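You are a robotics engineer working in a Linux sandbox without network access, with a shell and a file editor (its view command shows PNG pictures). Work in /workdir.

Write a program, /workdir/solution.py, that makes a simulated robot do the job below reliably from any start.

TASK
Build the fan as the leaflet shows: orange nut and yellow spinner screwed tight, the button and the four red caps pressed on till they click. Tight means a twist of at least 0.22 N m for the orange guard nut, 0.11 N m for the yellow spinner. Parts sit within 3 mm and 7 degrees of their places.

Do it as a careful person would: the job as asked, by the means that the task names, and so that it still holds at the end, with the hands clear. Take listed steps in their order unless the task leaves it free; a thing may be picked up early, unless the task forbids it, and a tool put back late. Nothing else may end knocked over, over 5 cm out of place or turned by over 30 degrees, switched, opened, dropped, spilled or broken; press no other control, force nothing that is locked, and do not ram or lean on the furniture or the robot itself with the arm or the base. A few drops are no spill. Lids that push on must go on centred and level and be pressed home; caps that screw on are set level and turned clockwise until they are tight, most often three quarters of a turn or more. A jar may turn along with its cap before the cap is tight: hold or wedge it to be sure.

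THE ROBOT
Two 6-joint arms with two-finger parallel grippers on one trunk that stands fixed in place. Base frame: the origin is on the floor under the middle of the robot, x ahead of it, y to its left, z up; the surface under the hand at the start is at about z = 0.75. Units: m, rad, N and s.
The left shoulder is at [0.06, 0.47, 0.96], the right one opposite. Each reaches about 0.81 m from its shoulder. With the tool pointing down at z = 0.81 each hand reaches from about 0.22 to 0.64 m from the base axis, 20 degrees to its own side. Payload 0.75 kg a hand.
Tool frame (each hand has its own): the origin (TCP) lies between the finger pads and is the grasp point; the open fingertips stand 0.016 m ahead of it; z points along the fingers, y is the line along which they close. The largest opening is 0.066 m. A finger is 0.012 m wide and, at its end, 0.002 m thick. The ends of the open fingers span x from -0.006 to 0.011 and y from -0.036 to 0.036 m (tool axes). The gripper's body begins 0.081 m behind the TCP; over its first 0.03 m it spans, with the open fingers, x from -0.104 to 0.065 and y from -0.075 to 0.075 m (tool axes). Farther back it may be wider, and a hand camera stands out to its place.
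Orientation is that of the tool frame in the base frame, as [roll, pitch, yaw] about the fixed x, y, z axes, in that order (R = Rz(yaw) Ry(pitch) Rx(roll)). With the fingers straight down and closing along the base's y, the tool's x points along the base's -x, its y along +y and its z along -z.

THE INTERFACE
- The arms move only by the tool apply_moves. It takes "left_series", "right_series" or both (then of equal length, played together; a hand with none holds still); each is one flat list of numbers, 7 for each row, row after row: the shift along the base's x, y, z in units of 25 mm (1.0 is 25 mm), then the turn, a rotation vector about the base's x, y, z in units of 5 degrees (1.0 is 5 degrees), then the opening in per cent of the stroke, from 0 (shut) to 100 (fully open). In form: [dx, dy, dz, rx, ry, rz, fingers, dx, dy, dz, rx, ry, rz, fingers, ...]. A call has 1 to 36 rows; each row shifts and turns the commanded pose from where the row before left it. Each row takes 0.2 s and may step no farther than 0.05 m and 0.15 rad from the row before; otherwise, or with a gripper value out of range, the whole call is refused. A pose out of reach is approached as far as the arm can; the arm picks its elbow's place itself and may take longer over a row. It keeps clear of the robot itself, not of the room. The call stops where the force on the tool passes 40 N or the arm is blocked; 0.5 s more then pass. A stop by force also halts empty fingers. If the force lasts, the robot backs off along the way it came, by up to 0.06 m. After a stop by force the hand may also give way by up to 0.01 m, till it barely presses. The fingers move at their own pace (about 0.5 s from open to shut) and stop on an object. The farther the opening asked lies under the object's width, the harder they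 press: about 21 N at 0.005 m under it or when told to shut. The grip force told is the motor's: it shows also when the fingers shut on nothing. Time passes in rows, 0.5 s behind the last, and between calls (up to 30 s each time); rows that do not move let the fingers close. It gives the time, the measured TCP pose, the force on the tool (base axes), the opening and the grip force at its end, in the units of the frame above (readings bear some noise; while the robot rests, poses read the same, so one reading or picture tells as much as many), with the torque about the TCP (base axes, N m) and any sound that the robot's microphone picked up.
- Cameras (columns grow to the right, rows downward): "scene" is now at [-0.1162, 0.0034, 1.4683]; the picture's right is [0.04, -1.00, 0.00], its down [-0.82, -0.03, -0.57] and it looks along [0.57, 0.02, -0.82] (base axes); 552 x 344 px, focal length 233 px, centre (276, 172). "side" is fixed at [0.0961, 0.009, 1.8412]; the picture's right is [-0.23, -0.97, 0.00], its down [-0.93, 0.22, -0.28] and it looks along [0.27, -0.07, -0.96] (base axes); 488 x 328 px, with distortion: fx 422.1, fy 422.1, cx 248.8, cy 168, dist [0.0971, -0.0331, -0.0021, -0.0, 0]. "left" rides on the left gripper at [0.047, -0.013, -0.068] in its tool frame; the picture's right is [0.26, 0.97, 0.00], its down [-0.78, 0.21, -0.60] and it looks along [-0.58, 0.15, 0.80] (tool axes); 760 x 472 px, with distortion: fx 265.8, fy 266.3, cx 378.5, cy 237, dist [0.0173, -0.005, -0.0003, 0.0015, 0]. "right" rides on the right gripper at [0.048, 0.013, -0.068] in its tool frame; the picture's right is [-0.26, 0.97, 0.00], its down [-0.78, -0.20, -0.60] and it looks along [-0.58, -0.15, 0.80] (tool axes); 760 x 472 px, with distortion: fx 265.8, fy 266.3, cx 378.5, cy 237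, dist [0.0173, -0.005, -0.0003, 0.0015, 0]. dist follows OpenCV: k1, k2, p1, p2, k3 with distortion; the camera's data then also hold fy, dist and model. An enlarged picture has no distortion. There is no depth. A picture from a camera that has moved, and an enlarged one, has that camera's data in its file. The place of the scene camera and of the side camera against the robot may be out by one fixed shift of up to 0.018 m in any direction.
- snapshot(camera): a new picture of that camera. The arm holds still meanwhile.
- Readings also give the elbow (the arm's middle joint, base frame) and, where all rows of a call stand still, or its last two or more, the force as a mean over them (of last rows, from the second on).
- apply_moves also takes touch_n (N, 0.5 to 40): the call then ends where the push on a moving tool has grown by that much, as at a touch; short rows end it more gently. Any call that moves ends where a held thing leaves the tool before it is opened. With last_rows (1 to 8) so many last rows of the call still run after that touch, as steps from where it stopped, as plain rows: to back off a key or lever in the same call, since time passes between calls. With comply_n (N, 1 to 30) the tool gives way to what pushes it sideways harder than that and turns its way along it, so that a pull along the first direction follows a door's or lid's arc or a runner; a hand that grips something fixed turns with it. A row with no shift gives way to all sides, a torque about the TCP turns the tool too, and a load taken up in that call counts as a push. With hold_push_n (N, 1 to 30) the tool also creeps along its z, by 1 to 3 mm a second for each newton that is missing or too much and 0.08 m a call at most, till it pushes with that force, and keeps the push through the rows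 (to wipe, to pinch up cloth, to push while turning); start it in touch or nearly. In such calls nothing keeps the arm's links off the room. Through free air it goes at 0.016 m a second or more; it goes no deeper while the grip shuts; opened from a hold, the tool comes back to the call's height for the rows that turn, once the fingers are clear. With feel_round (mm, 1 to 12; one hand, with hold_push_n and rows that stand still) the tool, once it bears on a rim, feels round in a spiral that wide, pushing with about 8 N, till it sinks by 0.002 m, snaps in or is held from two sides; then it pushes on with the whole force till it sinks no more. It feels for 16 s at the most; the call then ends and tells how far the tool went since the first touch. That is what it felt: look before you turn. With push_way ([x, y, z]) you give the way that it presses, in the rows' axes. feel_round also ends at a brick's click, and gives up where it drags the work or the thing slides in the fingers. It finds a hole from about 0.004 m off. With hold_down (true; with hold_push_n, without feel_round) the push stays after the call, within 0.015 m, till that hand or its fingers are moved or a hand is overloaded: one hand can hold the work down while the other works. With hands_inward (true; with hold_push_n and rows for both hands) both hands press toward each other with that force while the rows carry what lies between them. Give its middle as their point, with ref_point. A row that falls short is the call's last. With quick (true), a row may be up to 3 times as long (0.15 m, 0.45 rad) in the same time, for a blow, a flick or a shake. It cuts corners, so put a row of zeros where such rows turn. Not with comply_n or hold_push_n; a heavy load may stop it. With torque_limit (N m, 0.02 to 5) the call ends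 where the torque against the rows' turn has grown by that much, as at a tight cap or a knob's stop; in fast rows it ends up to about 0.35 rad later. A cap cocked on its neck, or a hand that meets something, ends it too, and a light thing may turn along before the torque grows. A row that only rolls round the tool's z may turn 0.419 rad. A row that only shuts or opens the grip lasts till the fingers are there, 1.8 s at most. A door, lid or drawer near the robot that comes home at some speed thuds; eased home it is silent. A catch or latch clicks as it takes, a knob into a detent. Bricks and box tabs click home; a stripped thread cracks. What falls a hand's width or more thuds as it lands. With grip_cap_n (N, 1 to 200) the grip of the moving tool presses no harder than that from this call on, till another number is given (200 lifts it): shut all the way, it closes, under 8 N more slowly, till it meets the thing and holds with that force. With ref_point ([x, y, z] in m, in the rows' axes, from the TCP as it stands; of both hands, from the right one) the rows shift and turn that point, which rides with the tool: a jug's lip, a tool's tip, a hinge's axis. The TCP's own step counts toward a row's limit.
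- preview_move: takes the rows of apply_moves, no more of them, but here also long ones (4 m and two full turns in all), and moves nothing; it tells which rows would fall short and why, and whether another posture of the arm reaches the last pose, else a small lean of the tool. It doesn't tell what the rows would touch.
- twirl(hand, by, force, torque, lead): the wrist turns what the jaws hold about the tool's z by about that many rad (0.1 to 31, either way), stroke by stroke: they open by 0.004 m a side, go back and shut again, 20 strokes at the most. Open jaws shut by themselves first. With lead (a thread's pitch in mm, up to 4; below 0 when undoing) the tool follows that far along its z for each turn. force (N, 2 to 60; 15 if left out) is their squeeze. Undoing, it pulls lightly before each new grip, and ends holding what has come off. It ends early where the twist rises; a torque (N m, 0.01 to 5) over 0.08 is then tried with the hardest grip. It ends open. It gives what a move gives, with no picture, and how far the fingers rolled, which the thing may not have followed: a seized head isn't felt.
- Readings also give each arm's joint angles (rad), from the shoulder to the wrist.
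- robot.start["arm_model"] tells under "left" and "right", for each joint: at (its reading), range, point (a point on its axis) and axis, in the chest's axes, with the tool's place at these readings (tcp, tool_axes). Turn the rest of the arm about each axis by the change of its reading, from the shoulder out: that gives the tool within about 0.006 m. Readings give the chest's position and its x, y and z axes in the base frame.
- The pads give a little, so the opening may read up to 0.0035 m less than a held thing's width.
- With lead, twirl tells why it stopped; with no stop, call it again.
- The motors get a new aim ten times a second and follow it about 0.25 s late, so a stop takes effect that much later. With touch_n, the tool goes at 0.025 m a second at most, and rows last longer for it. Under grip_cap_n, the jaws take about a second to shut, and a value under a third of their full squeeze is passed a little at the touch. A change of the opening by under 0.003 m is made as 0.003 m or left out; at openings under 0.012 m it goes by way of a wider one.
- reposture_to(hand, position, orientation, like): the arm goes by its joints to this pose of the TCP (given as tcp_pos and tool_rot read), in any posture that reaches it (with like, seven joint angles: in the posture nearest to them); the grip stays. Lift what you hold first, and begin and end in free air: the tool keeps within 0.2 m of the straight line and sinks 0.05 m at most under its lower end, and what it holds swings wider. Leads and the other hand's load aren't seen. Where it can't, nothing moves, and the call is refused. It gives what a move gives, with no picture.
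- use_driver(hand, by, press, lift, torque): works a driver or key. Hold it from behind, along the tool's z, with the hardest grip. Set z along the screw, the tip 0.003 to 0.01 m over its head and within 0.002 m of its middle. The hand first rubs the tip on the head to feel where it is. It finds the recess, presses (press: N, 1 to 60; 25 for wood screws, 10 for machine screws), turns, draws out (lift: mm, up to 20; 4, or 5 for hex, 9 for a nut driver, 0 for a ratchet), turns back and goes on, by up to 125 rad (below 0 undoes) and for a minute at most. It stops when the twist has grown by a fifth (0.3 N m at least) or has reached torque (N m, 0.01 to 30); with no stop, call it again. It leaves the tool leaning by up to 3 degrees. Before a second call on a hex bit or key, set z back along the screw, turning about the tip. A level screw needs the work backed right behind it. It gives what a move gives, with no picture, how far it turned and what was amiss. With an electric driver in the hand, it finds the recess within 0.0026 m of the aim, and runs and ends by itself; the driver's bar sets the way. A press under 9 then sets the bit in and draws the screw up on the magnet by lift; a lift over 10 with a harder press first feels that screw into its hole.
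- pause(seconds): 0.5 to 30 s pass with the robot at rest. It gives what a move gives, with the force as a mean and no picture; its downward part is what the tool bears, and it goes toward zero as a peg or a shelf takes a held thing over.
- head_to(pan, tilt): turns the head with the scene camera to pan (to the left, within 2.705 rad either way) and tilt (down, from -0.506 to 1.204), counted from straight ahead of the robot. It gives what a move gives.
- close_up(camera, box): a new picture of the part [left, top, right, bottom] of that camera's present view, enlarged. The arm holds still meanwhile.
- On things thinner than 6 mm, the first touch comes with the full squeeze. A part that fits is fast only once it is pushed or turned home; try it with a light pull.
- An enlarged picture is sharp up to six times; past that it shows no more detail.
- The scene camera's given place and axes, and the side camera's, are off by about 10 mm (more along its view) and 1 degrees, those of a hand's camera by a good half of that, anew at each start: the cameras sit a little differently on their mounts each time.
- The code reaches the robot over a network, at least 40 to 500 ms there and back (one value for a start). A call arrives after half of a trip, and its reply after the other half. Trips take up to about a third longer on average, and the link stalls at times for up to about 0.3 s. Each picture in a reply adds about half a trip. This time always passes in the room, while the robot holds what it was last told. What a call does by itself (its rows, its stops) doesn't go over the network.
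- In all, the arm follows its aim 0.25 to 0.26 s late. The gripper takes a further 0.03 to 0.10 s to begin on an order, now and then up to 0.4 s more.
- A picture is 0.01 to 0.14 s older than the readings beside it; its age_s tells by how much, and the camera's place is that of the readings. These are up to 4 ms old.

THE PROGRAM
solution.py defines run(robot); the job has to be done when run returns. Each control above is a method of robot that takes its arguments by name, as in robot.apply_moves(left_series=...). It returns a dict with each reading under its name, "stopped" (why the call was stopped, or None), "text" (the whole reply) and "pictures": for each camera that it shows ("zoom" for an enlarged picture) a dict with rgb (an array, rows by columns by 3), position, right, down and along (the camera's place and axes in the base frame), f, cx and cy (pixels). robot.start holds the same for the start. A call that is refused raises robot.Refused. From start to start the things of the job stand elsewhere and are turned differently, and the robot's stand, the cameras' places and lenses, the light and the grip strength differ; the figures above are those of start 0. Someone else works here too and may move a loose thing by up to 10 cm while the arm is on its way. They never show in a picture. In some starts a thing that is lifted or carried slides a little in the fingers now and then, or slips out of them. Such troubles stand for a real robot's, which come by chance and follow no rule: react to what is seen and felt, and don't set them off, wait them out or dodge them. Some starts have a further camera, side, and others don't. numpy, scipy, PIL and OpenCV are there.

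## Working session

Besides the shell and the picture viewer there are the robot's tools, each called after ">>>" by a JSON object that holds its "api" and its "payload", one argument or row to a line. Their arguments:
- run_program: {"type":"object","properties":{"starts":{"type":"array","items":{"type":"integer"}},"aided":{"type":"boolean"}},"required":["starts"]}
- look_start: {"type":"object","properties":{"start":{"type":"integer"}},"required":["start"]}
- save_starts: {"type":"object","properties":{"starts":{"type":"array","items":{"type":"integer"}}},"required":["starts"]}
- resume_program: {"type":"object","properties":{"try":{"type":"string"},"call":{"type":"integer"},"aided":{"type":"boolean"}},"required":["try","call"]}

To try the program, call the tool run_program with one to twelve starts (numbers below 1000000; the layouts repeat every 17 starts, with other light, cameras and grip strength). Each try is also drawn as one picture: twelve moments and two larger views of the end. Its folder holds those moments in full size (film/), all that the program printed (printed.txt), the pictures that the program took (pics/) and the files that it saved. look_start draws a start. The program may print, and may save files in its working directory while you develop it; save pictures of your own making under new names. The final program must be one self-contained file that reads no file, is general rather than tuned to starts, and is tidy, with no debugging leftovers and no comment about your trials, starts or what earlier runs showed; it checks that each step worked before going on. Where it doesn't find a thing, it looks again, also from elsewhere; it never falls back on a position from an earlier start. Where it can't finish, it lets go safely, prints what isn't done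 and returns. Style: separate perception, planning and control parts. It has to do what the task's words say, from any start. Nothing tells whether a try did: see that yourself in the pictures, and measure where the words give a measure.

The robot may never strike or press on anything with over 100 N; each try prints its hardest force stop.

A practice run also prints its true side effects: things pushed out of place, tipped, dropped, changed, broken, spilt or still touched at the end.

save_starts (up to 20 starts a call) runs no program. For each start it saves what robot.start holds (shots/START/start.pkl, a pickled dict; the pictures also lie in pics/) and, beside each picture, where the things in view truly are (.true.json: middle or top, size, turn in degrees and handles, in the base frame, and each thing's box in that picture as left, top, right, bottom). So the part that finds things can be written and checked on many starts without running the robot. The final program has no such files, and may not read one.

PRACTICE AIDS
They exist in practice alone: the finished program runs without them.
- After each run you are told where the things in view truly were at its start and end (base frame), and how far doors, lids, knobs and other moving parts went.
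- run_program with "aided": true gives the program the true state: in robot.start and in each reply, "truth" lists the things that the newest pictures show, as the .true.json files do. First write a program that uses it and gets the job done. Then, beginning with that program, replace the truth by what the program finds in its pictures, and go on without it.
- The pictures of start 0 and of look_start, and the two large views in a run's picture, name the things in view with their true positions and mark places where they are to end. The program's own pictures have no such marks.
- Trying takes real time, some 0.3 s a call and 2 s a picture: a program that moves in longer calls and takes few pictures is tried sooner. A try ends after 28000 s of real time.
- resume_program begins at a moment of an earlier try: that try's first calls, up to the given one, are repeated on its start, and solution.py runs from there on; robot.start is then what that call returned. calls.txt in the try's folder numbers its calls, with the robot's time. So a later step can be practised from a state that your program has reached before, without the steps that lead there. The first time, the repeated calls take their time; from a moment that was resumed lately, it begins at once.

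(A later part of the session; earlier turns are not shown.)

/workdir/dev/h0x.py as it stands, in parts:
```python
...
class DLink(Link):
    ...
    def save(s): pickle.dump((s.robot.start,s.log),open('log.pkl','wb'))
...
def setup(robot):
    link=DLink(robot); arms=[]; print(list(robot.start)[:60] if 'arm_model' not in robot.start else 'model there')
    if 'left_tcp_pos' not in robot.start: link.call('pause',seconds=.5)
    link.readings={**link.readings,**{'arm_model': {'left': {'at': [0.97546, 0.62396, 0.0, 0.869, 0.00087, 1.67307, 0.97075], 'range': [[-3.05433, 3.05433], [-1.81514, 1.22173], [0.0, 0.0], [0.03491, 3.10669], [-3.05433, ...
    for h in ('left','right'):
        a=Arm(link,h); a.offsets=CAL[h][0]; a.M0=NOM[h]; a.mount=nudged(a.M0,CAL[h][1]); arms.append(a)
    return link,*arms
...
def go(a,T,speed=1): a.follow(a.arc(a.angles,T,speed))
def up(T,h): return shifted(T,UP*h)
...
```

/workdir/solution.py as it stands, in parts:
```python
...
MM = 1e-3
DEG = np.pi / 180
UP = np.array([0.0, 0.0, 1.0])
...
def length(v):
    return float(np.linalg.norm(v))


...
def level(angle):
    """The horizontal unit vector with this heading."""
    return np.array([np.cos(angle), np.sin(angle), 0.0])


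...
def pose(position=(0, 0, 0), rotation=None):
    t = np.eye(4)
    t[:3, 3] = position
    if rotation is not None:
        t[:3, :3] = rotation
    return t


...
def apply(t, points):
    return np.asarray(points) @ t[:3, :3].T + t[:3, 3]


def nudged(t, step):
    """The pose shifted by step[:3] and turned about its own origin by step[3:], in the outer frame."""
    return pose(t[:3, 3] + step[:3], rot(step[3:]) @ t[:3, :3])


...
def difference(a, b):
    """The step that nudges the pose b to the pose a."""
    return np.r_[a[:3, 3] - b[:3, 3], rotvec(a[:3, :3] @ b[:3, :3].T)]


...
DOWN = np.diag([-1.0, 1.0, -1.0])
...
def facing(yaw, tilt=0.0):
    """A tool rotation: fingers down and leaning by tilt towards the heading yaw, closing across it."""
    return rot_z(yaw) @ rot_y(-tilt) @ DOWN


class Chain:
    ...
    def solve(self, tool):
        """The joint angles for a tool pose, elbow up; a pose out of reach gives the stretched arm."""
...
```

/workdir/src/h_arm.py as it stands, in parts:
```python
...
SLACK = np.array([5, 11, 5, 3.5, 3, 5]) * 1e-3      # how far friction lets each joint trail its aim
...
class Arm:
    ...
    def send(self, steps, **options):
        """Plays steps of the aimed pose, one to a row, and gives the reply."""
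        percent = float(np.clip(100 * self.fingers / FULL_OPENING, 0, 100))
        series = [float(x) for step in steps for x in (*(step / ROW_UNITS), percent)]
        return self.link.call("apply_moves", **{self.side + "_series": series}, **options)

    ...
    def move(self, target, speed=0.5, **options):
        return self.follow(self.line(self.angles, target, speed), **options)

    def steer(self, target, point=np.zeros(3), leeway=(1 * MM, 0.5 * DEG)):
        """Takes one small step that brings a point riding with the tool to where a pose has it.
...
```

```bash
cd /workdir; cat src/h_arm.py dev/h0.py dev/mk0.py
```

```text
# ======================================================================================
# Control: the arms
# ======================================================================================

FULL_OPENING = 66 * MM
SLACK = np.array([5, 11, 5, 3.5, 3, 5]) * 1e-3      # how far friction lets each joint trail its aim
READING_NOISE = np.repeat([0.07 * MM, 1.2e-3], 3)
JOINT_NOISE = 0.5e-3
ROW_UNITS = np.repeat([25 * MM, 5 * DEG], 3)
MOST_ROWS = 36


class Setback(Exception):
    """A step did not go as planned; the caller may look again and retry."""


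class Arm:
    """Moves one hand. Poses given to it and by it are true ones: the readings with their errors taken out."""

    def __init__(self, link, side):
        self.link, self.side = link, side
        self.chain = Chain(link.readings, side)
        self.offsets = np.zeros(6)          # true less read joint angles
        self.lead = np.zeros(6)             # by how much each joint's aim is thought to be ahead of it
        self.fingers = link.readings[side + "_opening"]

    def reading(self, name):
        return self.link.readings[f"{self.side}_{name}"]

    def read_angles(self):
        """The joint readings, made finer by the tool's readings."""
        coarse = self.chain.signs * np.array(self.reading("joint angles"))[Chain.MOVING]
        tool = pose(self.reading("tcp_pos"), Rotation.from_euler("xyz", self.reading("tool_rot")).as_matrix())
        slope = self.chain.jacobian(coarse) / READING_NOISE[:, None]
        miss = difference(tool, self.chain.forward(coarse)) / READING_NOISE
        return coarse + np.linalg.solve(slope.T @ slope + np.eye(6) / JOINT_NOISE ** 2, slope.T @ miss)

    @property
    def angles(self):
        return self.read_angles() + self.offsets

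    @property
    def tool(self):
        return self.chain.forward(self.angles)

    @property
    def opening(self):
        return self.reading("opening")

    def send(self, steps, **options):
        """Plays steps of the aimed pose, one to a row, and gives the reply."""
        percent = float(np.clip(100 * self.fingers / FULL_OPENING, 0, 100))
        series = [float(x) for step in steps for x in (*(step / ROW_UNITS), percent)]
        return self.link.call("apply_moves", **{self.side + "_series": series}, **options)

    def follow(self, path, **options):
        """Runs through joint angles, one set to a row, leading each joint by its friction."""
        for first in range(0, len(path), MOST_ROWS):
            previous, lead = self.angles, self.lead
            aims = [previous + lead]
            for angles in path[first:first + MOST_ROWS]:
                lead = np.clip(lead + angles - previous, -SLACK, SLACK)
                aims.append(angles + lead)
                previous = angles
            poses = [self.chain.forward(aim - self.offsets) for aim in aims]
            reply = self.send([difference(b, a) for a, b in zip(poses, poses[1:])], **options)
            self.lead = lead
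            if reply["stopped"] or "out of reach" in reply["text"]:
                self.lead = np.zeros(6)
                if "touch_n" in options or "torque_limit" in options:
                    return reply
                raise Setback(f"the {self.side} arm stopped: {reply['stopped'] or 'out of reach'}")
        return reply

    def rows_for(self, start, end, speed):
        """How many rows a move between joint angles needs at a speed, 1 being the briskest."""
        step = difference(self.chain.forward(end), self.chain.forward(start))
        turn = np.abs(end - start)
        return int(np.ceil(max(length(step[:3]) / 0.03, turn[:3].max() / 0.06, turn[3:].max() / 0.1,
                               length(step[3:]) / 0.11, 1e-3) / speed))

    def line(self, start, target, speed):
        """Joint angles along a straight line from joint angles to a pose."""
        tool = self.chain.forward(start)
        step, count = difference(target, tool), self.rows_for(start, self.chain.solve(target), speed)
        return [self.chain.solve(nudged(tool, step * k / count)) for k in range(1, count + 1)]

    def arc(self, start, target, speed):
        """Joint angles that change evenly from joint angles to those of a pose."""
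        end = self.chain.solve(target)
        count = self.rows_for(start, end, speed) + 1
        while True:
            shares = np.interp(np.arange(count + 1), [0, 1, max(count - 1, 1), count], [0, 0.5, count - 1.5, count - 1])
            path = start + np.outer(shares / shares[-1], end - start)
            poses = [self.chain.forward(q) for q in path]
            if all(length(difference(a, b)[3:]) < 0.125 for a, b in zip(poses, poses[1:])):
                return list(path[1:])
            count += 2

    def move(self, target, speed=0.5, **options):
        return self.follow(self.line(self.angles, target, speed), **options)

    def steer(self, target, point=np.zeros(3), leeway=(1 * MM, 0.5 * DEG)):
        """Takes one small step that brings a point riding with the tool to where a pose has it.

        The wrist has little friction and does the sideways part; a big joint is only set going where
        the height or the tilt would otherwise miss by more than the leeway.
        """
        now, tool = self.angles, self.tool
        scale = np.array([0.1 * MM, 0.1 * MM, leeway[0], leeway[1], leeway[1], 0.3 * DEG])
        slope = self.chain.jacobian(now, point) / scale[:, None]
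        miss = np.r_[apply(target, point) - apply(tool, point), difference(target, tool)[3:]] / scale
        options = []
        for big in itertools.product((0.0, 1.0), repeat=3):
            step = np.linalg.lstsq(slope * np.r_[big, 1, 1, 1], miss, rcond=1e-9)[0]
            starting = np.array(big) * (np.sign(step) * self.lead < 0.5 * SLACK)[:3]
            options.append((np.sum((slope @ step - miss) ** 2) + starting.sum() + 0.1 * sum(big), step))
        step = min(options, key=lambda option: option[0])[1]
        step[np.abs(step) < 0.5e-3] = 0
        lead = np.sign(step) * SLACK
        aims = [self.chain.forward(q - self.offsets) for q in (now + self.lead, now + step + lead)]
        change = difference(aims[1], aims[0])
        count = int(np.ceil(max(length(change[:3]) / 0.012, length(change[3:]) / 0.05, 1e-3)))
        reply = self.send([change / count] * count)
        self.lead = np.clip(now + step + lead - self.angles, -SLACK, SLACK)
        return reply

    def set_fingers(self, opening, **options):
        self.fingers = opening
        return self.send([np.zeros(6)] * 2, **options)


class Link:
    """Passes calls to the robot and keeps its newest readings."""

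    def __init__(self, robot):
        self.robot, self.readings = robot, robot.start

    def call(self, name, **arguments):
        reply = getattr(self.robot, name)(**arguments)
        if "left_tcp_pos" in reply:
            self.readings = reply
        return reply


import pickle,re
np.set_printoptions(precision=1, suppress=True, linewidth=200)
CAL={'left':(np.array([0.69,0.06,-0.11,-1.6,0.33,-1.18])*DEG,np.r_[np.array([-7.7,6.4,0.85])*MM,np.array([0.35,-0.44,0.2])*DEG]),
     'right':(np.array([0.11,0.42,-0.59,-0.44,0.93,0.70])*DEG,np.r_[np.array([0.5,-1.2,1.4])*MM,np.array([-0.06,-0.07,0.05])*DEG])}
GAINS=@GAINS@
class DLink(Link):
    def __init__(s,robot): super().__init__(robot); s.log=[]
    def call(s,name,**k):
        r=super().call(name,**k); s.log.append((name,k,r)); return r
    def save(s): pickle.dump((s.robot.start,s.log),open('log.pkl','wb'))
def extra(r):
    return ' / '.join(l for l in r['text'].split('\n') if not re.match(r'(time_s|left_|right_|chest|head|(left|right) joints)',l))
def rep(tag,a,r=None):
    T=a.tool; print(tag,len(a.link.log),T[:3,3]*1000,'o%.0f g%.0f'%(a.opening*1000,a.reading('finger_force')),a.reading('ft_force'),a.reading('torque'),extra(r) if r else '')
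def setup(robot):
    link=DLink(robot); arms=[]; print(list(robot.start)[:60] if 'arm_model' not in robot.start else 'model there')
    if 'left_tcp_pos' not in robot.start: link.call('pause',seconds=.5)
    link.readings={**link.readings,**@ST@}
    for h in ('left','right'):
        a=Arm(link,h); a.offsets=CAL[h][0]; a.M0=NOM[h]; a.mount=nudged(a.M0,CAL[h][1]); arms.append(a)
    return link,*arms
NOM={k:np.array(v) for k,v in @NOM@.items()}
def box_for(P,size):
    u=378.5+265.8*P[0]/P[2]; w=237+265.8*P[1]/P[2]; h=min(max(265.8*size/P[2]/2,40),235); W=h*760/472
    u=np.clip(u,W,760-W); w=np.clip(w,h,472-h)
    return [int(u-W),int(w-h),int(u+W),int(w+h)]
def shoot(a,P=None,size=None):
    if P is None: return View(a.link.call('snapshot',camera=a.side)['pictures'][a.side],np.array(GAINS[a.side]))
    return View(a.link.call('close_up',camera=a.side,box=box_for(apply(inverse(a.tool@a.mount),P),size))['pictures']['zoom'],np.array(GAINS[a.side]))
def locate(a,views,kind,W,shift=3*MM,tilt=.02,turn=.05,others=(),reach=4*MM,tag=''):
    C=a.tool@a.mount; g=inverse(C)@W
    oth=[(finger_mesh(a.opening),inverse(a.mount))]+[(k.mesh,inverse(C)@w) for k,w in others]
    f=fit_shape(views,kind.mesh,g,spread(shift,tilt,turn if kind.period else 1e-4,g[:3,2]),oth,reach); W2=C@f.place; H=inverse(a.tool)@W2
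    print('  ',tag,kind.name,'%.2f/%d'%(f.share,f.count),W2[:3,3]*1000,'ax',W2[:2,2]/DEG,'yaw %.1f'%(heading(W2[:3,0])/DEG),'hand',H[:3,3]*1000,H[:2,2]/DEG)
    return W2
def tips(P,R): return pose(np.array(P)-R@np.array([3.6,0,16])*MM,R)
def go(a,T,speed=1): a.follow(a.arc(a.angles,T,speed))
def up(T,h): return shifted(T,UP*h)
def descend(a,T,h,step=4*MM,point=np.zeros(3)):
    for k in np.arange(h-step,-1e-6,-step) if h>0 else []:
        G=up(T,k); a.nudge(np.r_[apply(G,point)-apply(a.tool,point),0,0,0])
def pick(a,kind,W,R,z,width,size=.06):
    G=tips(W[:3,3]+UP*z,R); a.fingers=min(.066,width+.03)
    go(a,up(G,.07)); a.move(up(G,.04)); W=locate(a,[shoot(a,W[:3,3]+UP*kind.height/2,size)],kind,W)
    G=tips(W[:3,3]+UP*z,R); a.move(up(G,.008)); a.settle(G,upright=1*MM); rep('at',a); a.set_fingers(0); rep('shut',a); H=inverse(a.tool)@W
    a.move(up(G,.05)); W=locate(a,[shoot(a,(a.tool@H)[:3,3]+UP*kind.height/2,size)],kind,a.tool@H,tilt=.1); return inverse(a.tool)@W
def put(a,kind,H,W,width):
    G=W@inverse(H); go(a,up(G,.06)); a.move(up(G,.008)); a.settle(G,upright=1*MM,sideways=2*MM,turn=.02); rep('put',a); a.set_fingers(min(.066,width+.02)); a.move(up(G,.06))

def held(a,views,kind,H,slack=1.0,others=()):
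    g=inverse(a.mount)@H; Rm=a.mount[:3,:3].T; C=a.tool@a.mount
    sd=np.r_[np.array([2,.4,2])*MM*slack,np.array([1,4,2 if kind.period else .01])*DEG*slack]
    if kind in (REAR,): sd=np.r_[np.array([5,2,8])*MM,np.array([6,6,3])*DEG]
    B=np.kron(np.eye(2),Rm); cov=B@np.diag(sd**2)@B.T
    f=fit_shape(views,kind.mesh,g,cov,[(finger_mesh(a.opening),inverse(a.mount))]+[(k.mesh,inverse(C)@w) for k,w in others],(3 if kind is not REAR else 10)*MM*slack); H=a.mount@f.place
    print('   held',kind.name,'%.2f/%d'%(f.share,f.count),H[:3,3]*1000,H[:2,2]/DEG); return H
def seat(S,H,yaw,period=0):
    G=S@inverse(H); d=wrap(yaw-heading(np.cross(G[:3,1],UP)))
    if period: d=round(d/period)*period
    return S@pose(rotation=rot_z(d))@inverse(H)
def pick(a,kind,W,R,z,width,size=.06,gap=.016):
    G=tips(W[:3,3]+UP*z,R); a.fingers=min(.066,width+gap)
    go(a,up(G,.07)); a.move(up(G,.04)); W=locate(a,[shoot(a,W[:3,3]+UP*kind.height/2,size)],kind,W,tilt=.003)
    G=tips(W[:3,3]+UP*z,R); a.move(up(G,.02)); a.settle(up(G,.016),turn=.015,upright=3*MM); descend(a,G,.016); rep('at',a); a.set_fingers(0); rep('shut',a); H=inverse(a.tool)@W; H[1,3]=0
    a.move(up(G,.05)); return held(a,[shoot(a,(a.tool@H)[:3,3]+UP*kind.height/2,size)],kind,H)
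def put(a,kind,H,W,width,yaw):
    G=seat(W,H,yaw); go(a,up(G,.06)); a.move(up(G,.008)); descend(a,G,.008); rep('put',a); a.set_fingers(min(.066,width+.02)); a.move(up(G,.06))
def miss(a,pt,S): return (apply(a.tool,pt)-S[:3,3])*1000

def side(link,box=(130,110,330,260)): link.call('close_up',camera='side',box=list(box))
def yaw_from(a,P): return heading(np.array(P)-a.chain.shoulder)
def along(T,d): return T@pose([0,0,d])
exec(open('/workdir/dev/cal16.py').read())
st0=pickle.load(open('runs/008_start16/log.pkl','rb'))[0]
G={k:v.round(3).tolist() for k,v in mat_gains(st0,[.445,.01]).items()}
N={h:(inverse(readpose(st0,h))@View(st0['pictures'][h]).told).tolist() for h in ('left','right')}
def plain(x):
    if isinstance(x,dict): return {k:plain(v) for k,v in x.items()}
    return np.asarray(x).tolist()
ST={k:plain(st0[k]) for k in ('arm_model','chest position','chest axes')}
s=open('dev/h0.py').read().replace('@GAINS@',repr(G)).replace('@NOM@',repr(N)).replace('@ST@',repr(ST))
open('dev/h0x.py','w').write(s); print(G)
```

```bash
cd /workdir; sed -n '/^class Arm/,/^class Link/p' runs/024_start16/solution.py | sed -n '/def nudge/,$p'; cat dev/p4.py dev/p5.py dev/p6.py dev/p7.py; cat runs/023_start16/calls.txt | sed -n '160,235p' | cut -c1-150
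```

```text
    def nudge(self, step, **options):
        """Shifts the aimed pose by a small step, whatever the hand has reached."""
        before = self.angles
        asked = self.chain.solve(nudged(self.tool, step)) - before
        count = int(np.ceil(max(length(step[:3]) / 0.01, length(step[3:]) / 0.05, 1e-3)))
        reply = self.send([step / count] * count, **options)
        self.lead = np.clip(self.lead + asked - (self.angles - before), -SLACK, SLACK)
        return reply

    def settle(self, target, sideways=0.6 * MM, upright=2 * MM, turn=0.5 * DEG, point=np.zeros(3), tries=10):
        """Creeps to a pose until a point that rides with the tool is where it should be."""
        for _ in range(tries):
            tool = self.tool
            miss, twist = apply(target, point) - apply(tool, point), difference(target, tool)[3:]
            if length(miss[:2]) < sideways and abs(miss[2]) < upright and length(twist) < turn:
                return True
            twist = 0.7 * twist * (length(twist) > 0.7 * turn)
            self.nudge(np.r_[miss * [0.9, 0.9, 0.7] - np.cross(twist, tool[:3, :3] @ point), twist])
        return False

    def set_fingers(self, opening, **options):
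        self.fingers = opening
        return self.send([np.zeros(6)] * 2, **options)


class Link:
def run(robot):
    link,L,R=setup(robot)
    try:
        F=pose([.410,-.030,.756],rot_z(-176*DEG)); oth=lambda F:[(BUTTON,F@pose([.1,0,.022]))]
        R.set_fingers(.05); R.move(along(R.tool,-.08)); go(R,pose([.3,-.25,.98],facing(1.0,.4)))
        W=pose([.5,.31,.757]); grasp=lambda W:W@tips([0,.0855,.031],facing(0))
        L.fingers=.03; G=grasp(W); go(L,up(G,.08)); L.move(up(G,.04)); W=locate(L,[shoot(L)],REAR,W,tilt=.005,reach=6*MM); G=grasp(W)
        L.move(up(G,.02)); L.settle(up(G,.016),turn=.015,upright=3*MM); descend(L,G,.016); rep('at',L); L.set_fingers(0); rep('shut',L); H=inverse(L.tool)@W
        L.move(up(G,.05)); H=held(L,[shoot(L)],REAR,H); rep('lifted',L)
        L.move(up(G,.2))
        S=F@pose([0,0,.095]); G=seat(S,H,0,np.pi/2); go(L,up(G,.085),.7); L.settle(up(G,.075),point=H[:3,3],turn=.01); 
        for h in (.075,.03):
            v=[shoot(L),shoot(L,S[:3,3]+UP*h*.7,.1)]; H=held(L,v,REAR,H); B=L.tool@H
            F=locate(L,v,FOOT,F,others=[(REAR,B)]+oth(F),tilt=.005); S=F@pose([0,0,.095]); G=seat(S,H,0,np.pi/2); pt=H[:3,3]
            print('miss',miss(L,pt,S)); 
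            v=[shoot(R),shoot(R,S[:3,3]+UP*h*.7,.1)]; B2=locate(R,v,REAR,B,tilt=.02,others=[(FOOT,F)]); F2=locate(R,v,FOOT,F,others=[(REAR,B2)]+oth(F),tilt=.005); print('R miss',(B2[:3,3]-apply(F2,[0,0,.095]))*1000)
            if h>.05: L.move(up(G,.04)); L.settle(up(G,.03),point=pt,turn=.01)
        L.settle(up(G,.026),point=pt,turn=.01,upright=3*MM)
        for k in (22,18,14,11,8,5,2,0,-3):
            L.nudge(np.r_[S[:3,3]+UP*k*MM-apply(L.tool,pt),0,0,0]); print('miss',miss(L,pt,S),L.reading('ft_force'))
        v=[shoot(L),shoot(L,S[:3,3],.1)]; H=held(L,v,REAR,H); print('miss',miss(L,H[:3,3],S))
        L.set_fingers(.025); L.move(up(L.tool,.04))
        v=[shoot(R),shoot(R,S[:3,3],.1)]; B2=locate(R,v,REAR,S,tilt=.02,others=[(FOOT,F)]); F2=locate(R,v,FOOT,F,others=[(REAR,B2)]+oth(F),tilt=.005); print('R miss',difference(B2,F2@pose([0,0,.095]))*[1e3,1e3,1e3,57,57,57])
        shoot(L); shoot(L,S[:3,3],.06)
    finally: link.save()
def run(robot):
    link,L,R=setup(robot)
    try:
        F=pose([.411,-.031,.757],rot_z(-175.7*DEG)); B=F@pose([0,0,.095]); oth=[(BUTTON,F@pose([.1,0,.022])),(REAR,B)]
        L.move(up(L.tool,.03)); go(L,pose([.3,.2,.98],facing(-1.0,.4)))
        W=pose([.605,-.137,.7565],rot_y(15*DEG)); grasp=lambda W,yaw,tilt,x=3.6,z=4:(lambda Rr:pose(apply(W,[0,0,z*MM])-Rr@np.array([x,0,16])*MM,Rr))(rot_between(UP,W[:3,2])@facing(yaw,tilt))
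        R.fingers=.066; G=grasp(W,.3,35*DEG,z=6); go(R,up(along(G,-.05),.12)); R.move(along(G,-.05)); W=locate(R,[shoot(R,W[:3,3],.1)],NUT,W,tilt=.2,reach=6*MM); G=grasp(W,.3,35*DEG,z=6)
        R.move(along(G,-.015)); R.settle(G,turn=.015,upright=1*MM,sideways=1*MM); rep('at',R); R.set_fingers(0); rep('shut',R); H=inverse(R.tool)@W
        R.move(up(G,.05)); H=held(R,[shoot(R,(R.tool@H)[:3,3],.1)],NUT,H,2); R.move(shifted(G,[-.05,0,.14]))
        W=pose([.40,-.22,.757]); W=pose([.43,-.375,.757]); W=pose([.39,-.36,.757]); put(R,NUT,H,W,.048,.3)
        G=grasp(W,.3,0,0); go(R,up(G,.04));  W=locate(R,[shoot(R,W[:3,3],.1)],NUT,W,tilt=.003,reach=6*MM); G=grasp(W,.3,0,0)
        R.move(up(G,.02)); R.settle(up(G,.016),turn=.005,upright=3*MM); descend(R,G,.016); rep('at',R); R.set_fingers(0); rep('shut',R); H=inverse(R.tool)@W
        R.move(up(G,.05)); H=held(R,[shoot(R,(R.tool@H)[:3,3],.1)],NUT,H); R.move(up(G,.19))
        S=F@pose([0,0,.1125]); G=seat(S,H,.9); pt=H[:3,3]; go(R,up(G,.065),.7); R.settle(up(G,.055),point=pt,turn=.01); R.move(up(G,.024)); R.settle(up(G,.016),point=pt,turn=.01,upright=3*MM)
        v=[shoot(R),shoot(R,S[:3,3],.08)]; H=held(R,v[1:],NUT,H,.5); N=R.tool@H
        B=locate(R,v,REAR,B,others=[(NUT,N),(FOOT,F)],tilt=.005); F2=locate(R,v,FOOT,F,others=[(NUT,N),(REAR,B)],tilt=.005); S=B@pose([0,0,.0175]); pt=H[:3,3]
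        for k in (13,10,7,4,2,0,-2,-4,-6,-8,-10):
            R.nudge(np.r_[S[:3,3]+UP*k*MM-apply(R.tool,pt),0,0,0]); print(k,'miss',miss(R,pt,S),R.reading('ft_force'))
            if miss(R,pt,S)[2]>k+5: break
        r=R.send([np.zeros(6)]*8,hold_push_n=4); rep('push',R,r); print('miss',miss(R,pt,S))
        held(R,[shoot(R,S[:3,3],.08)],NUT,H); shoot(L,S[:3,3],.06)
    finally: link.save()
def run(robot):
    link,L,R=setup(robot)
    try:
        F=pose([.411,-.031,.757],rot_z(-175.7*DEG)); B=pose([.4103,-.0314,.8501],rot_z(-175.5*DEG)); S=B@pose([0,0,.0175]); H=pose(np.array([2.2,0,18.0])*MM); pt=H[:3,3]; R.fingers=0
        r=R.send([np.zeros(6)]*2,hold_push_n=6,feel_round=8); rep('feel',R,r); print('miss',miss(R,pt,S))
        shoot(R,S[:3,3],.08); shoot(L,S[:3,3],.06)
        for k in range(2):
            r=link.call('twirl',hand='right',by=10,force=25,torque=.3,lead=2); rep('twirl',R,r); print('miss',miss(R,pt,S))
            shoot(R,S[:3,3],.08); shoot(L,S[:3,3],.06)
    finally: link.save()
def run(robot):
    link,L,R=setup(robot); a=R
    np.set_printoptions(precision=1)
    try:
        go(L,pose([.3,.33,1.05],DOWN))
        G=pose(np.array([.06,-.47,.92])+level(.6)*.52,facing(.6)); go(a,G)
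        def seq(name,dq,n,trick):
            out=[]
            for k in range(n):
                q=a.angles; d=difference(a.chain.forward(q+np.array(dq)*1e-3),a.chain.forward(q)); s=np.r_[0,0,0,a.tool[:3,2]*trick]
                a.send([d+s,-s] if trick else [d]); out.append((a.angles-q)*1e3)
            out=np.array(out); print(name,trick); 
            for j in range(6):
                if np.abs(out[:,j]).max()>1.2: print('   ',j,out[:,j])
        for trick in (0,.06):
            seq('pitch+',[0,0,0,0,2,0],12,trick); seq('pitch-',[0,0,0,0,-2,0],12,trick)
            seq('roll+',[0,0,0,2,0,0],12,trick); seq('roll-',[0,0,0,-2,0,0],12,trick)
            seq('down',[0,0,5,0,-5,0],10,trick); seq('up',[0,0,-5,0,5,0],10,trick)
            seq('sh',[0,4,0,0,0,0],10,trick); seq('sh-',[0,-4,0,0,0,0],10,trick)
            seq('waist',[2,0,0,0,0,0],10,trick); seq('waist-',[-2,0,0,0,0,0],10,trick)
    finally: link.save()
160 218.0 s apply_moves
161 218.4 s snapshot
162 219.0 s close_up
163 219.7 s snapshot
164 220.2 s close_up
165 221.9 s apply_moves
166 227.0 s apply_moves
167 232.7 s apply_moves
168 235.1 s apply_moves
169 235.5 s close_up
170 237.2 s apply_moves
171 238.4 s apply_moves
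172 239.5 s apply_moves
173 241.5 s apply_moves
174 243.2 s apply_moves
175 243.5 s close_up
176 246.6 s apply_moves
177 253.5 s apply_moves
178 256.6 s apply_moves
179 257.6 s apply_moves
180 258.7 s apply_moves
181 261.5 s apply_moves
182 264.4 s apply_moves
183 271.4 s apply_moves
184 271.8 s close_up
185 273.3 s apply_moves
186 274.4 s apply_moves
187 275.4 s apply_moves
188 276.5 s apply_moves
189 277.6 s apply_moves
190 278.7 s apply_moves
191 279.7 s apply_moves
192 280.8 s apply_moves
193 281.9 s apply_moves
194 282.9 s apply_moves
195 284.0 s apply_moves
196 285.1 s apply_moves
197 286.2 s apply_moves
198 288.1 s apply_moves
199 290.0 s apply_moves
200 290.4 s close_up
201 293.5 s apply_moves
202 300.4 s apply_moves
203 301.4 s apply_moves
204 302.5 s apply_moves
205 303.6 s apply_moves
206 304.6 s apply_moves
207 305.7 s apply_moves
208 306.8 s apply_moves
209 307.8 s apply_moves
210 308.9 s apply_moves
211 310.0 s apply_moves
212 311.1 s apply_moves
213 312.8 s apply_moves
214 313.8 s apply_moves
215 315.0 s apply_moves
216 316.1 s apply_moves
217 317.1 s apply_moves
218 318.2 s apply_moves
219 319.3 s apply_moves
220 320.3 s apply_moves
221 321.4 s apply_moves
222 321.8 s snapshot
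223 322.3 s close_up
224 323.8 s apply_moves
225 324.8 s apply_moves
226 325.9 s apply_moves
227 327.0 s apply_moves
228 329.4 s apply_moves
229 329.8 s close_up
230 330.4 s close_up
```

View /workdir/start0/pics/000_scene.png

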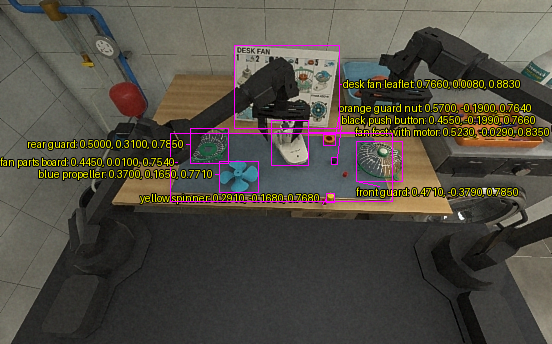

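```bash
cd /workdir; cat runs/027_start8/printed.txt | cut -c1-110 | head -70; cat dev/lay.py | head -40; python dev/lay.py | head -40
```

```text
model there
pitch+ 0
    1 [ 0.3  1.   2.9  0.5  0.1  0.3  0.1  0.   0.1  0.8 -0.3 -0.2]
    2 [-0.4 -1.3 -4.9 -0.7 -0.3  0.1 -0.1  0.  -0.1 -0.4  0.5 -0.5]
    4 [-2.6 -1.8  9.2 -0.  -0.2  4.9 -0.1  0.  -0.1  5.2 -0.5  4.7]
pitch- 0
    4 [-0.1  0.  -5.3 -0.  -0.3  0.6 -5.7 -0.6  0.5 -1.4 -1.4 -0.2]
    5 [ 0.   0.  -4.  -0.   0.   0.   0.2 -0.  -0.   0.   0.   0. ]
roll+ 0
    3 [-0.6  0.   0.   1.5 10.4 -0.1  0.   0.1 -0.   4.   3.   1.5]
    4 [-0.5  0.6 -0.7 -0.2 -3.3 -1.2  0.   1.  -1.6  0.2 -0.2  0.2]
roll- 0
    3 [ 0.   0.   0.  -4.6 -0.3 -0.   0.  -5.5  0.  -0.3 -4.9 -0.1]
    4 [ 0.   0.1  0.  -1.7 -0.1 -0.1  0.  -1.5  0.2 -0.  -2.2  5.6]
down 0
    2 [0.  0.6 3.4 4.9 9.5 2.5 3.2 5.3 5.2 8.9]
    4 [-0.1 -6.4 -4.3 -3.3 -9.1 -3.9 -3.4 -4.8 -7.  -6.8]
    5 [-0.  -0.  -0.   0.3 -0.  -0.   0.  -0.1 -0.  -1.7]
up 0
    2 [ 0.4  0.  -2.1 -8.1 -0.8 -8.5 -1.  -9.4 -0.5 -8.8]
    4 [1.1 6.2 6.4 8.  0.2 8.6 2.8 6.4 2.7 7.1]
sh 0
    1 [ 0.1  2.4 -0.2  2.3  7.1  1.5  4.9  0.6  4.   1.4]
    2 [-0.5 -0.7 -0.3 -1.3  0.6 -0.   0.4 -0.6  0.2  2. ]
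    3 [ 0.   0.1 -0.1 -0.2 -2.7 -0.6  1.2  0.1 -3.2  2.1]
    4 [-2.7  5.1 -5.2 -3.5  6.5 -4.4  0.9 -3.9  0.9 -3.6]
sh- 0
    1 [ 1.1  0.7 -0.1 -0.2  0.1 -0.1 -0.2 -0.6 -0.9 -6.5]
    2 [ 1.1 -1.3  0.1 -0.  -0.3 -0.3  0.2  0.3 -2.3  0.2]
    3 [-0.  -0.1  0.   0.  -0.1 -0.  -0.   0.2  0.  -2. ]
    4 [ 3.8  8.5 -1.9  0.1 -3.2  6.7 -8.7  5.6  1.6 -2.9]
waist 0
    0 [-0.1  0.1  0.6  1.4  1.4  1.4  2.9  2.8  1.9  2.9]
    3 [-0.   0.1  3.   0.5 -0.1 -0.3  0.3 -1.3 -0.   0.1]
    4 [-0.2  0.1  3.3 -0.3 -0.2  0.8 -8.7  5.3 -1.8  0.3]
waist- 0
    0 [ 0.5  0.2 -0.1 -0.3  0.  -1.2 -3.  -0.2 -2.8 -1.4]
    3 [ 0.1  0.1 -0.  -0.1 -0.  -2.   0.2 -0.1 -0.2 -1.9]
    4 [-0.1  1.6 -0.  -0.3 -0.   0.  -0.1  0.1  2.  -0.4]
pitch+ 0.06
    0 [-0.  -1.6 -0.5  0.1  0.  -0.4 -0.5 -0.3  0.4  0.  -0.3 -0.4]
    3 [-2.   4.1 -0.2 -2.1  0.1  1.7  0.4 -0.1 -1.7  0.  -0.3 -0. ]
    4 [-0.6  0.9  8.3 -1.3  8.  -1.5  2.   1.5  0.2  4.6  1.9 -1.8]
    5 [10.9 -7.1  7.   5.1 -9.   3.9 -0.1 -2.   0.1  2.  -2.  -0.1]
pitch- 0.06
    2 [-3.9  0.7  0.7  0.1  0.2  0.5 -0.3 -0.1 -0.   1.8 -0.1  0.7]
    3 [ 0.  -0.2  0.1  0.1 -0.1  1.4  0.4  0.1 -0.1  0.1  1.5 -0.1]
    4 [ 9.2 -9.  -5.1 -1.9 -1.8 -2.2 -0.2 -0.2  0.1 -7.2  1.9 -7.3]
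    5 [ 2.  -0.  -2.   0.3  0.   1.6 -1.7  2.  -5.1  1.1  1.9 -0.1]
roll+ 0.06
    2 [-0.   0.1 -0.6 -0.1 -0.1 -0.1 -0.2 -1.1 -0.7  0.1  0.6  1.2]
    3 [ 0.9  4.6  0.  -0.1  7.2  0.1 -0.  -0.   7.   0.  -0.1  5.3]
    4 [-2.   7.6 -0.6  2.  -2.1  0.1  1.7  1.7 -4.  -1.8 -3.9 -2.6]
    5 [ 0.2 -5.2  3.1 -1.1 -3.9  4.   1.   6.  -5.9 -1.2 -0.   1. ]
roll- 0.06
    2 [-0.1 -0.5  0.5  0.4 -0.2  0.   1.7 -1.7 -0.4  1.1 -0.6  1.1]
    3 [-0.2 -5.   1.5 -5.8 -4.9 -0.  -2.2 -1.1  0.1 -0.1 -5.5 -1.7]
    4 [ 8.6  2.  -3.4  0.3 -0.3 -1.9 -5.4  9.2 -0.3 -4.1 -0.8 -2.3]
    5 [-2.7  2.8 -7.1  9.2  3.8 -6.   0.1 -2.9  3.  -1.   0.1 -0.3]
down 0.06
    2 [-0.3  8.3  0.9  8.5  4.9  4.3  9.2  4.4  4.6  6. ]
    3 [ 1.3  0.4  0.  -3.   1.5  0.4  0.   0.8 -0.1 -3.3]
    4 [  1.6 -10.1  -3.2  -5.9  -7.2  -4.7  -7.4  -3.6  -4.4  -5.9]
    5 [-3.9 -1.9  6.   2.8 -3.2 -1.8 -3.9 -0.   6.8  0. ]
up 0.06
    2 [-0.   0.4 -4.7 -4.4 -2.3 -9.5 -7.2 -6.7 -9.9 -0.5]
    3 [ 2.3  0.2  0.1 -2.1  1.9 -2.   0.   0.1  0.  -0.2]
    4 [ 3.9  1.6 14.3  4.5  1.2  6.4  4.9  5.4 14.  -3.3]
    5 [-1.  -5.8  6.  -2.  -4.1  7.  -0.8 -2.  -3.8  3.5]
sh 0.06
exec(open('/workdir/dev/off.py').read())
def truth(k):
    T={}
    for f in sorted(glob.glob(f'shots/{k}/pics/*.true.json')):
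        D={}
        for t in json.load(open(f))['things']: D.setdefault(t['name'],[]).append(t)
        for n in D:
            if len(D[n])>len(T.get(n,[])): T[n]=D[n]
    return T
def shaft(t):
    a=(t['yaw']-90)*DEG; return np.array(t['centre'])-level(a)*0.0293,a
if __name__=='__main__':
    im=np.full((1500,1800,3),255,np.uint8)
    for k in range(17):
        T={}
        for s in (k+34,k+17,k): 
            for n,v in truth(s).items():
                if len(v)>=len(T.get(n,[])): T[n]=v
        d=lambda p,s:np.hypot(p[0]-.06,p[1]-s*.47)
        S,a=shaft(T['fan foot with motor'][0]); b=T['fan parts board'][0]['centre']
        row=f"{k:2d} board {b[0]:.3f},{b[1]:.3f} shaft {S[0]:.2f},{S[1]:.2f} toe {wrap(a)/DEG:4.0f} L{d(S,1):.2f} R{d(S,-1):.2f}"
        for n in ('rear guard','blue propeller','front guard','orange guard nut','black push button','yellow spinner'):
            p=T[n][0]['centre']; row+=f" |{n.split()[-1][:3]} L{d(p,1):.2f} R{d(p,-1):.2f}"
        row+=' caps R'+','.join(f"{d(t['centre'],-1):.2f}" for t in T['red guard cap']); print(row)
        ox,oy=k%4*450+225,k//4*300+390
        P=lambda p:(int(ox-p[1]*400),int(oy-p[0]*500*.8-40))
        cv2.rectangle(im,P((b[0]-.155,b[1]-.4)),P((b[0]+.155,b[1]+.4)),(200,180,160),-1)
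        for s in (1,-1):
            for r,c in ((.46,(0,0,0)),(.55,(150,150,150))):
                pts=[P((.06+r*np.cos(t),s*.47+r*np.sin(t))) for t in np.linspace(-s*1.2,s*.1,30)]; cv2.polylines(im,[np.array(pts)],False,c)
        for n,r,c in (('rear guard',.088,(0,160,0)),('blue propeller',.071,(255,150,0)),('front guard',.088,(0,90,0)),('orange guard nut',.024,(0,120,255)),('black push button',.011,(0,0,0)),('yellow spinner',.0135,(0,220,220)),('red guard cap',.008,(0,0,255))):
            for t in T[n]: cv2.circle(im,P(t['centre']),int(r*400),c,-1)
        cv2.fillPoly(im,[np.array([P(S+rot_z(a)@p) for p in FOOT.mesh.points[44:66]])],(235,245,250)); cv2.circle(im,P(S),3,(0,0,0),-1)
        if 'desk fan leaflet' in T:
            t=T['desk fan leaflet'][0]; cv2.polylines(im,[np.array([P(np.array(t['centre'])+rot_z(t['yaw']*DEG)@[x*.21,y*.0965,0]) for x,y in ((1,1),(1,-1),(-1,-1),(-1,1))])],True,(200,0,200))
        cv2.putText(im,str(k),(ox-210,oy-330),0,.7,(0,0,0),2)
    cv2.imwrite('tmp/m.png',im)
 0 board 0.445,0.010 shaft 0.55,-0.02 toe -159 L0.69 R0.67 |gua L0.47 R0.90 |pro L0.43 R0.71 |gua L0.94 R0.42 |nut L0.83 R0.58 |but L0.78 R0.48 |spi L0.68 R0.38 caps R0.39,0.27,0.41,0.31
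 1 board 0.495,0.160 shaft 0.54,0.13 toe    3 L0.59 R0.77 |gua L0.49 R1.05 |pro L0.39 R0.86 |gua L0.78 R0.59 |nut L0.69 R0.72 |but L0.39 R0.73 |spi L0.69 R0.42 caps R0.50,0.45,0.49,0.47
 2 board 0.495,0.160 shaft 0.54,0.16 toe -180 L0.57 R0.79 |gua L0.49 R1.05 |pro L0.39 R0.86 |gua L0.83 R0.59 |nut L0.69 R0.67 |but L0.65 R0.44 |spi L0.63 R0.60 caps R0.61,0.36,0.49,0.44
 3 board 0.494,0.063 shaft 0.53,0.07 toe -180 L0.62 R0.71 |gua L0.50 R0.97 |pro L0.44 R0.78 |gua L0.91 R0.55 |nut L0.79 R0.68 |but L0.48 R0.64 |spi L0.61 R0.52 caps R0.29,0.41,0.41,0.37
 4 board 0.445,0.110 shaft 0.51,0.08 toe    6 L0.59 R0.71 |gua L0.44 R1.06 |pro L0.37 R0.80 |gua L0.82 R0.52 |nut L0.70 R0.65 |but L0.59 R0.45 |spi L0.50 R0.56 caps R0.70,0.30,0.42,0.33
 5 board 0.545,0.060 shaft 0.56,0.05 toe -178 L0.66 R0.72 |gua L0.55 R0.99 |pro L0.48 R0.80 |gua L0.89 R0.59 |nut L0.84 R0.71 |but L0.66 R0.52 |spi L0.78 R0.62 caps R0.38,0.41,0.47,0.49
 6 board 0.445,-0.040 shaft 0.49,-0.04 toe -180 L0.66 R0.61 |gua L0.57 R0.81 |pro L0.47 R0.66 |gua L1.01 R0.41 |nut L0.80 R0.54 |but L0.59 R0.46 |spi L0.64 R0.42 caps R0.34,0.40,0.25,0.26
 7 board 0.495,0.110 shaft 0.46,0.10 toe   -8 L0.54 R0.69 |gua L0.49 R1.01 |pro L0.41 R0.82 |gua L0.91 R0.61 |nut L0.73 R0.68 |but L0.64 R0.60 |spi L0.65 R0.49 caps R0.39,0.35,0.54,0.43
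 8 board 0.545,0.010 shaft 0.59,0.01 toe -180 L0.70 R0.71 |gua L0.55 R0.99 |pro L0.51 R0.76 |gua L1.00 R0.59 |nut L0.82 R0.65 |but L0.74 R0.55 |spi L0.73 R0.48 caps R0.58,0.41,0.42,0.41
 9 board 0.445,-0.040 shaft 0.49,-0.04 toe -180 L0.66 R0.61 |gua L0.49 R0.85 |pro L0.47 R0.66 |gua L0.99 R0.51 |nut L0.84 R0.60 |but L0.53 R0.52 |spi L0.63 R0.43 caps R0.24,0.33,0.34,0.28
10 board 0.495,0.110 shaft 0.54,0.11 toe -180 L0.60 R0.75 |gua L0.49 R1.01 |pro L0.34 R0.87 |gua L0.88 R0.60 |nut L0.74 R0.68 |but L0.49 R0.61 |spi L0.63 R0.47 caps R0.54,0.42,0.46,0.40
11 board 0.445,0.010 shaft 0.53,-0.01 toe   89 L0.67 R0.65 |gua L0.47 R0.90 |pro L0.43 R0.71 |gua L0.97 R0.51 |nut L0.80 R0.54 |but L0.68 R0.37 |spi L0.54 R0.51 caps R0.52,0.35,0.41,0.29
12 board 0.445,0.160 shaft 0.57,0.16 toe -180 L0.59 R0.81 |gua L0.44 R1.03 |pro L0.35 R0.84 |gua L0.85 R0.55 |nut L0.68 R0.67 |but L0.54 R0.51 |spi L0.55 R0.56 caps R0.63,0.39,0.36,0.48
13 board 0.445,0.160 shaft 0.48,0.16 toe -180 L0.52 R0.76 |gua L0.44 R1.03 |pro L0.35 R0.84 |gua L0.77 R0.56 |nut L0.68 R0.69 |but L0.57 R0.49 |spi L0.36 R0.71 caps R0.59,0.51,0.42,0.34
14 board 0.445,0.110 shaft 0.49,0.11 toe -180 L0.56 R0.72 |gua L0.44 R1.06 |pro L0.43 R0.85 |gua L0.88 R0.51 |nut L0.78 R0.64 |but L0.65 R0.53 |spi L0.61 R0.50 caps R0.40,0.54,0.58,0.34
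15 board 0.445,0.060 shaft 0.49,0.06 toe -180 L0.59 R0.68 |gua L0.44 R0.98 |pro L0.40 R0.75 |gua L0.87 R0.52 |nut L0.76 R0.63 |but L0.76 R0.32 |spi L0.61 R0.51 caps R0.60,0.30,0.42,0.37
16 board 0.445,0.010 shaft 0.49,0.01 toe -180 L0.63 R0.64 |gua L0.47 R0.90 |pro L0.43 R0.71 |gua L0.93 R0.50 |nut L0.82 R0.64 |but L0.55 R0.53 |spi L0.69 R0.43 caps R0.56,0.33,0.37,0.35
```

```bash
cd /workdir; python - <<'E'
import re
s=open('src/h_arm.py').read()
a=s.index('    def steer('); b=s.index('    def set_fingers')
new='''    def nudge(self, step, **options):
        """Shifts the aimed pose by a small step, whatever the hand has reached."""
        before = self.angles
        asked = self.chain.solve(nudged(self.tool, step)) - before
        count = int(np.ceil(max(length(step[:3]) / 0.01, length(step[3:]) / 0.05, 1e-3)))
        reply = self.send([step / count] * count, **options)
        self.lead = np.clip(self.lead + asked - (self.angles - before), -SLACK, SLACK)
        return reply

    def settle(self, target, sideways=0.6 * MM, upright=2 * MM, turn=0.5 * DEG, point=np.zeros(3), tries=10):
        """Creeps to a pose until a point that rides with the tool is where it should be."""
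        for _ in range(tries):
            tool = self.tool
            miss, twist = apply(target, point) - apply(tool, point), difference(target, tool)[3:]
            if length(miss[:2]) < sideways and abs(miss[2]) < upright and length(twist) < turn:
                return True
            twist = 0.7 * twist * (length(twist) > 0.7 * turn)
            self.nudge(np.r_[miss * [0.9, 0.9, 0.7] - np.cross(twist, tool[:3, :3] @ point), twist])
        return False

'''
open('src/h_arm.py','w').write(s[:a]+new+s[b:])
E
cat > dev/p8.py <<'E'
def run(robot):
    link,L,R=setup(robot); a=R
    np.set_printoptions(precision=1)
    try:
        go(L,pose([.3,.33,1.05],DOWN))
        for r,tilt in ((.45,0),(.52,0),(.56,0),(.68,33*DEG)):
            yaw=.3
            G=pose(np.array([.06,-.47,.95])+level(yaw)*r,facing(yaw,tilt)); go(a,up(G,.03)); a.move(G)
            M=np.array([level(yaw),level(yaw+np.pi/2),UP])
            for name,v in (('vert',[0,0,24]),('in',[-4,0,24]),('in+tan',[-4,7,24]),('out+tan',[3,7,24])):
                v=np.r_[M.T@np.array(v)*MM,0,0,0]; A=[];B=[];T=[]; back=np.zeros(6)
                for k in range(7):
                    c=difference(G,a.tool) if k==0 else e*(1 if k==1 else .6)
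                    if k==0: c=c*0
                    a.send([v/2+back,v/2+c,0*v,-v*.4,-v*.35,-v*.25]); e=difference(G,a.tool); A.append(M@e[:3]); T.append(length(e[3:])/DEG)
                    p=a.tool[:3,3]; a.send([np.r_[0,0,-3*MM,0,0,0]]); B.append(M@(a.tool[:3,3]-p)); back=np.r_[0,0,3*MM,0,0,0]
                a.send([back])
                A=np.array(A)*1e3;B=np.array(B)*1e3
                print(r,name,'rad',A[:,0],'tan',A[:,1],'z',A[2:,2].std().round(1),'tilt %.2f'%T[-1]); print('      then',B[:,0],B[:,1],B[:,2].mean().round(1))
    finally: link.save()
E
cat src/* dev/h0x.py dev/p8.py > solution.py; grep -i -A6 "side effect" runs/024_start16/*.txt | head -20; ls runs/024_start16
```

```text
calls.txt
film
film.png
log.pkl
pics
printed.txt
solution.py
```

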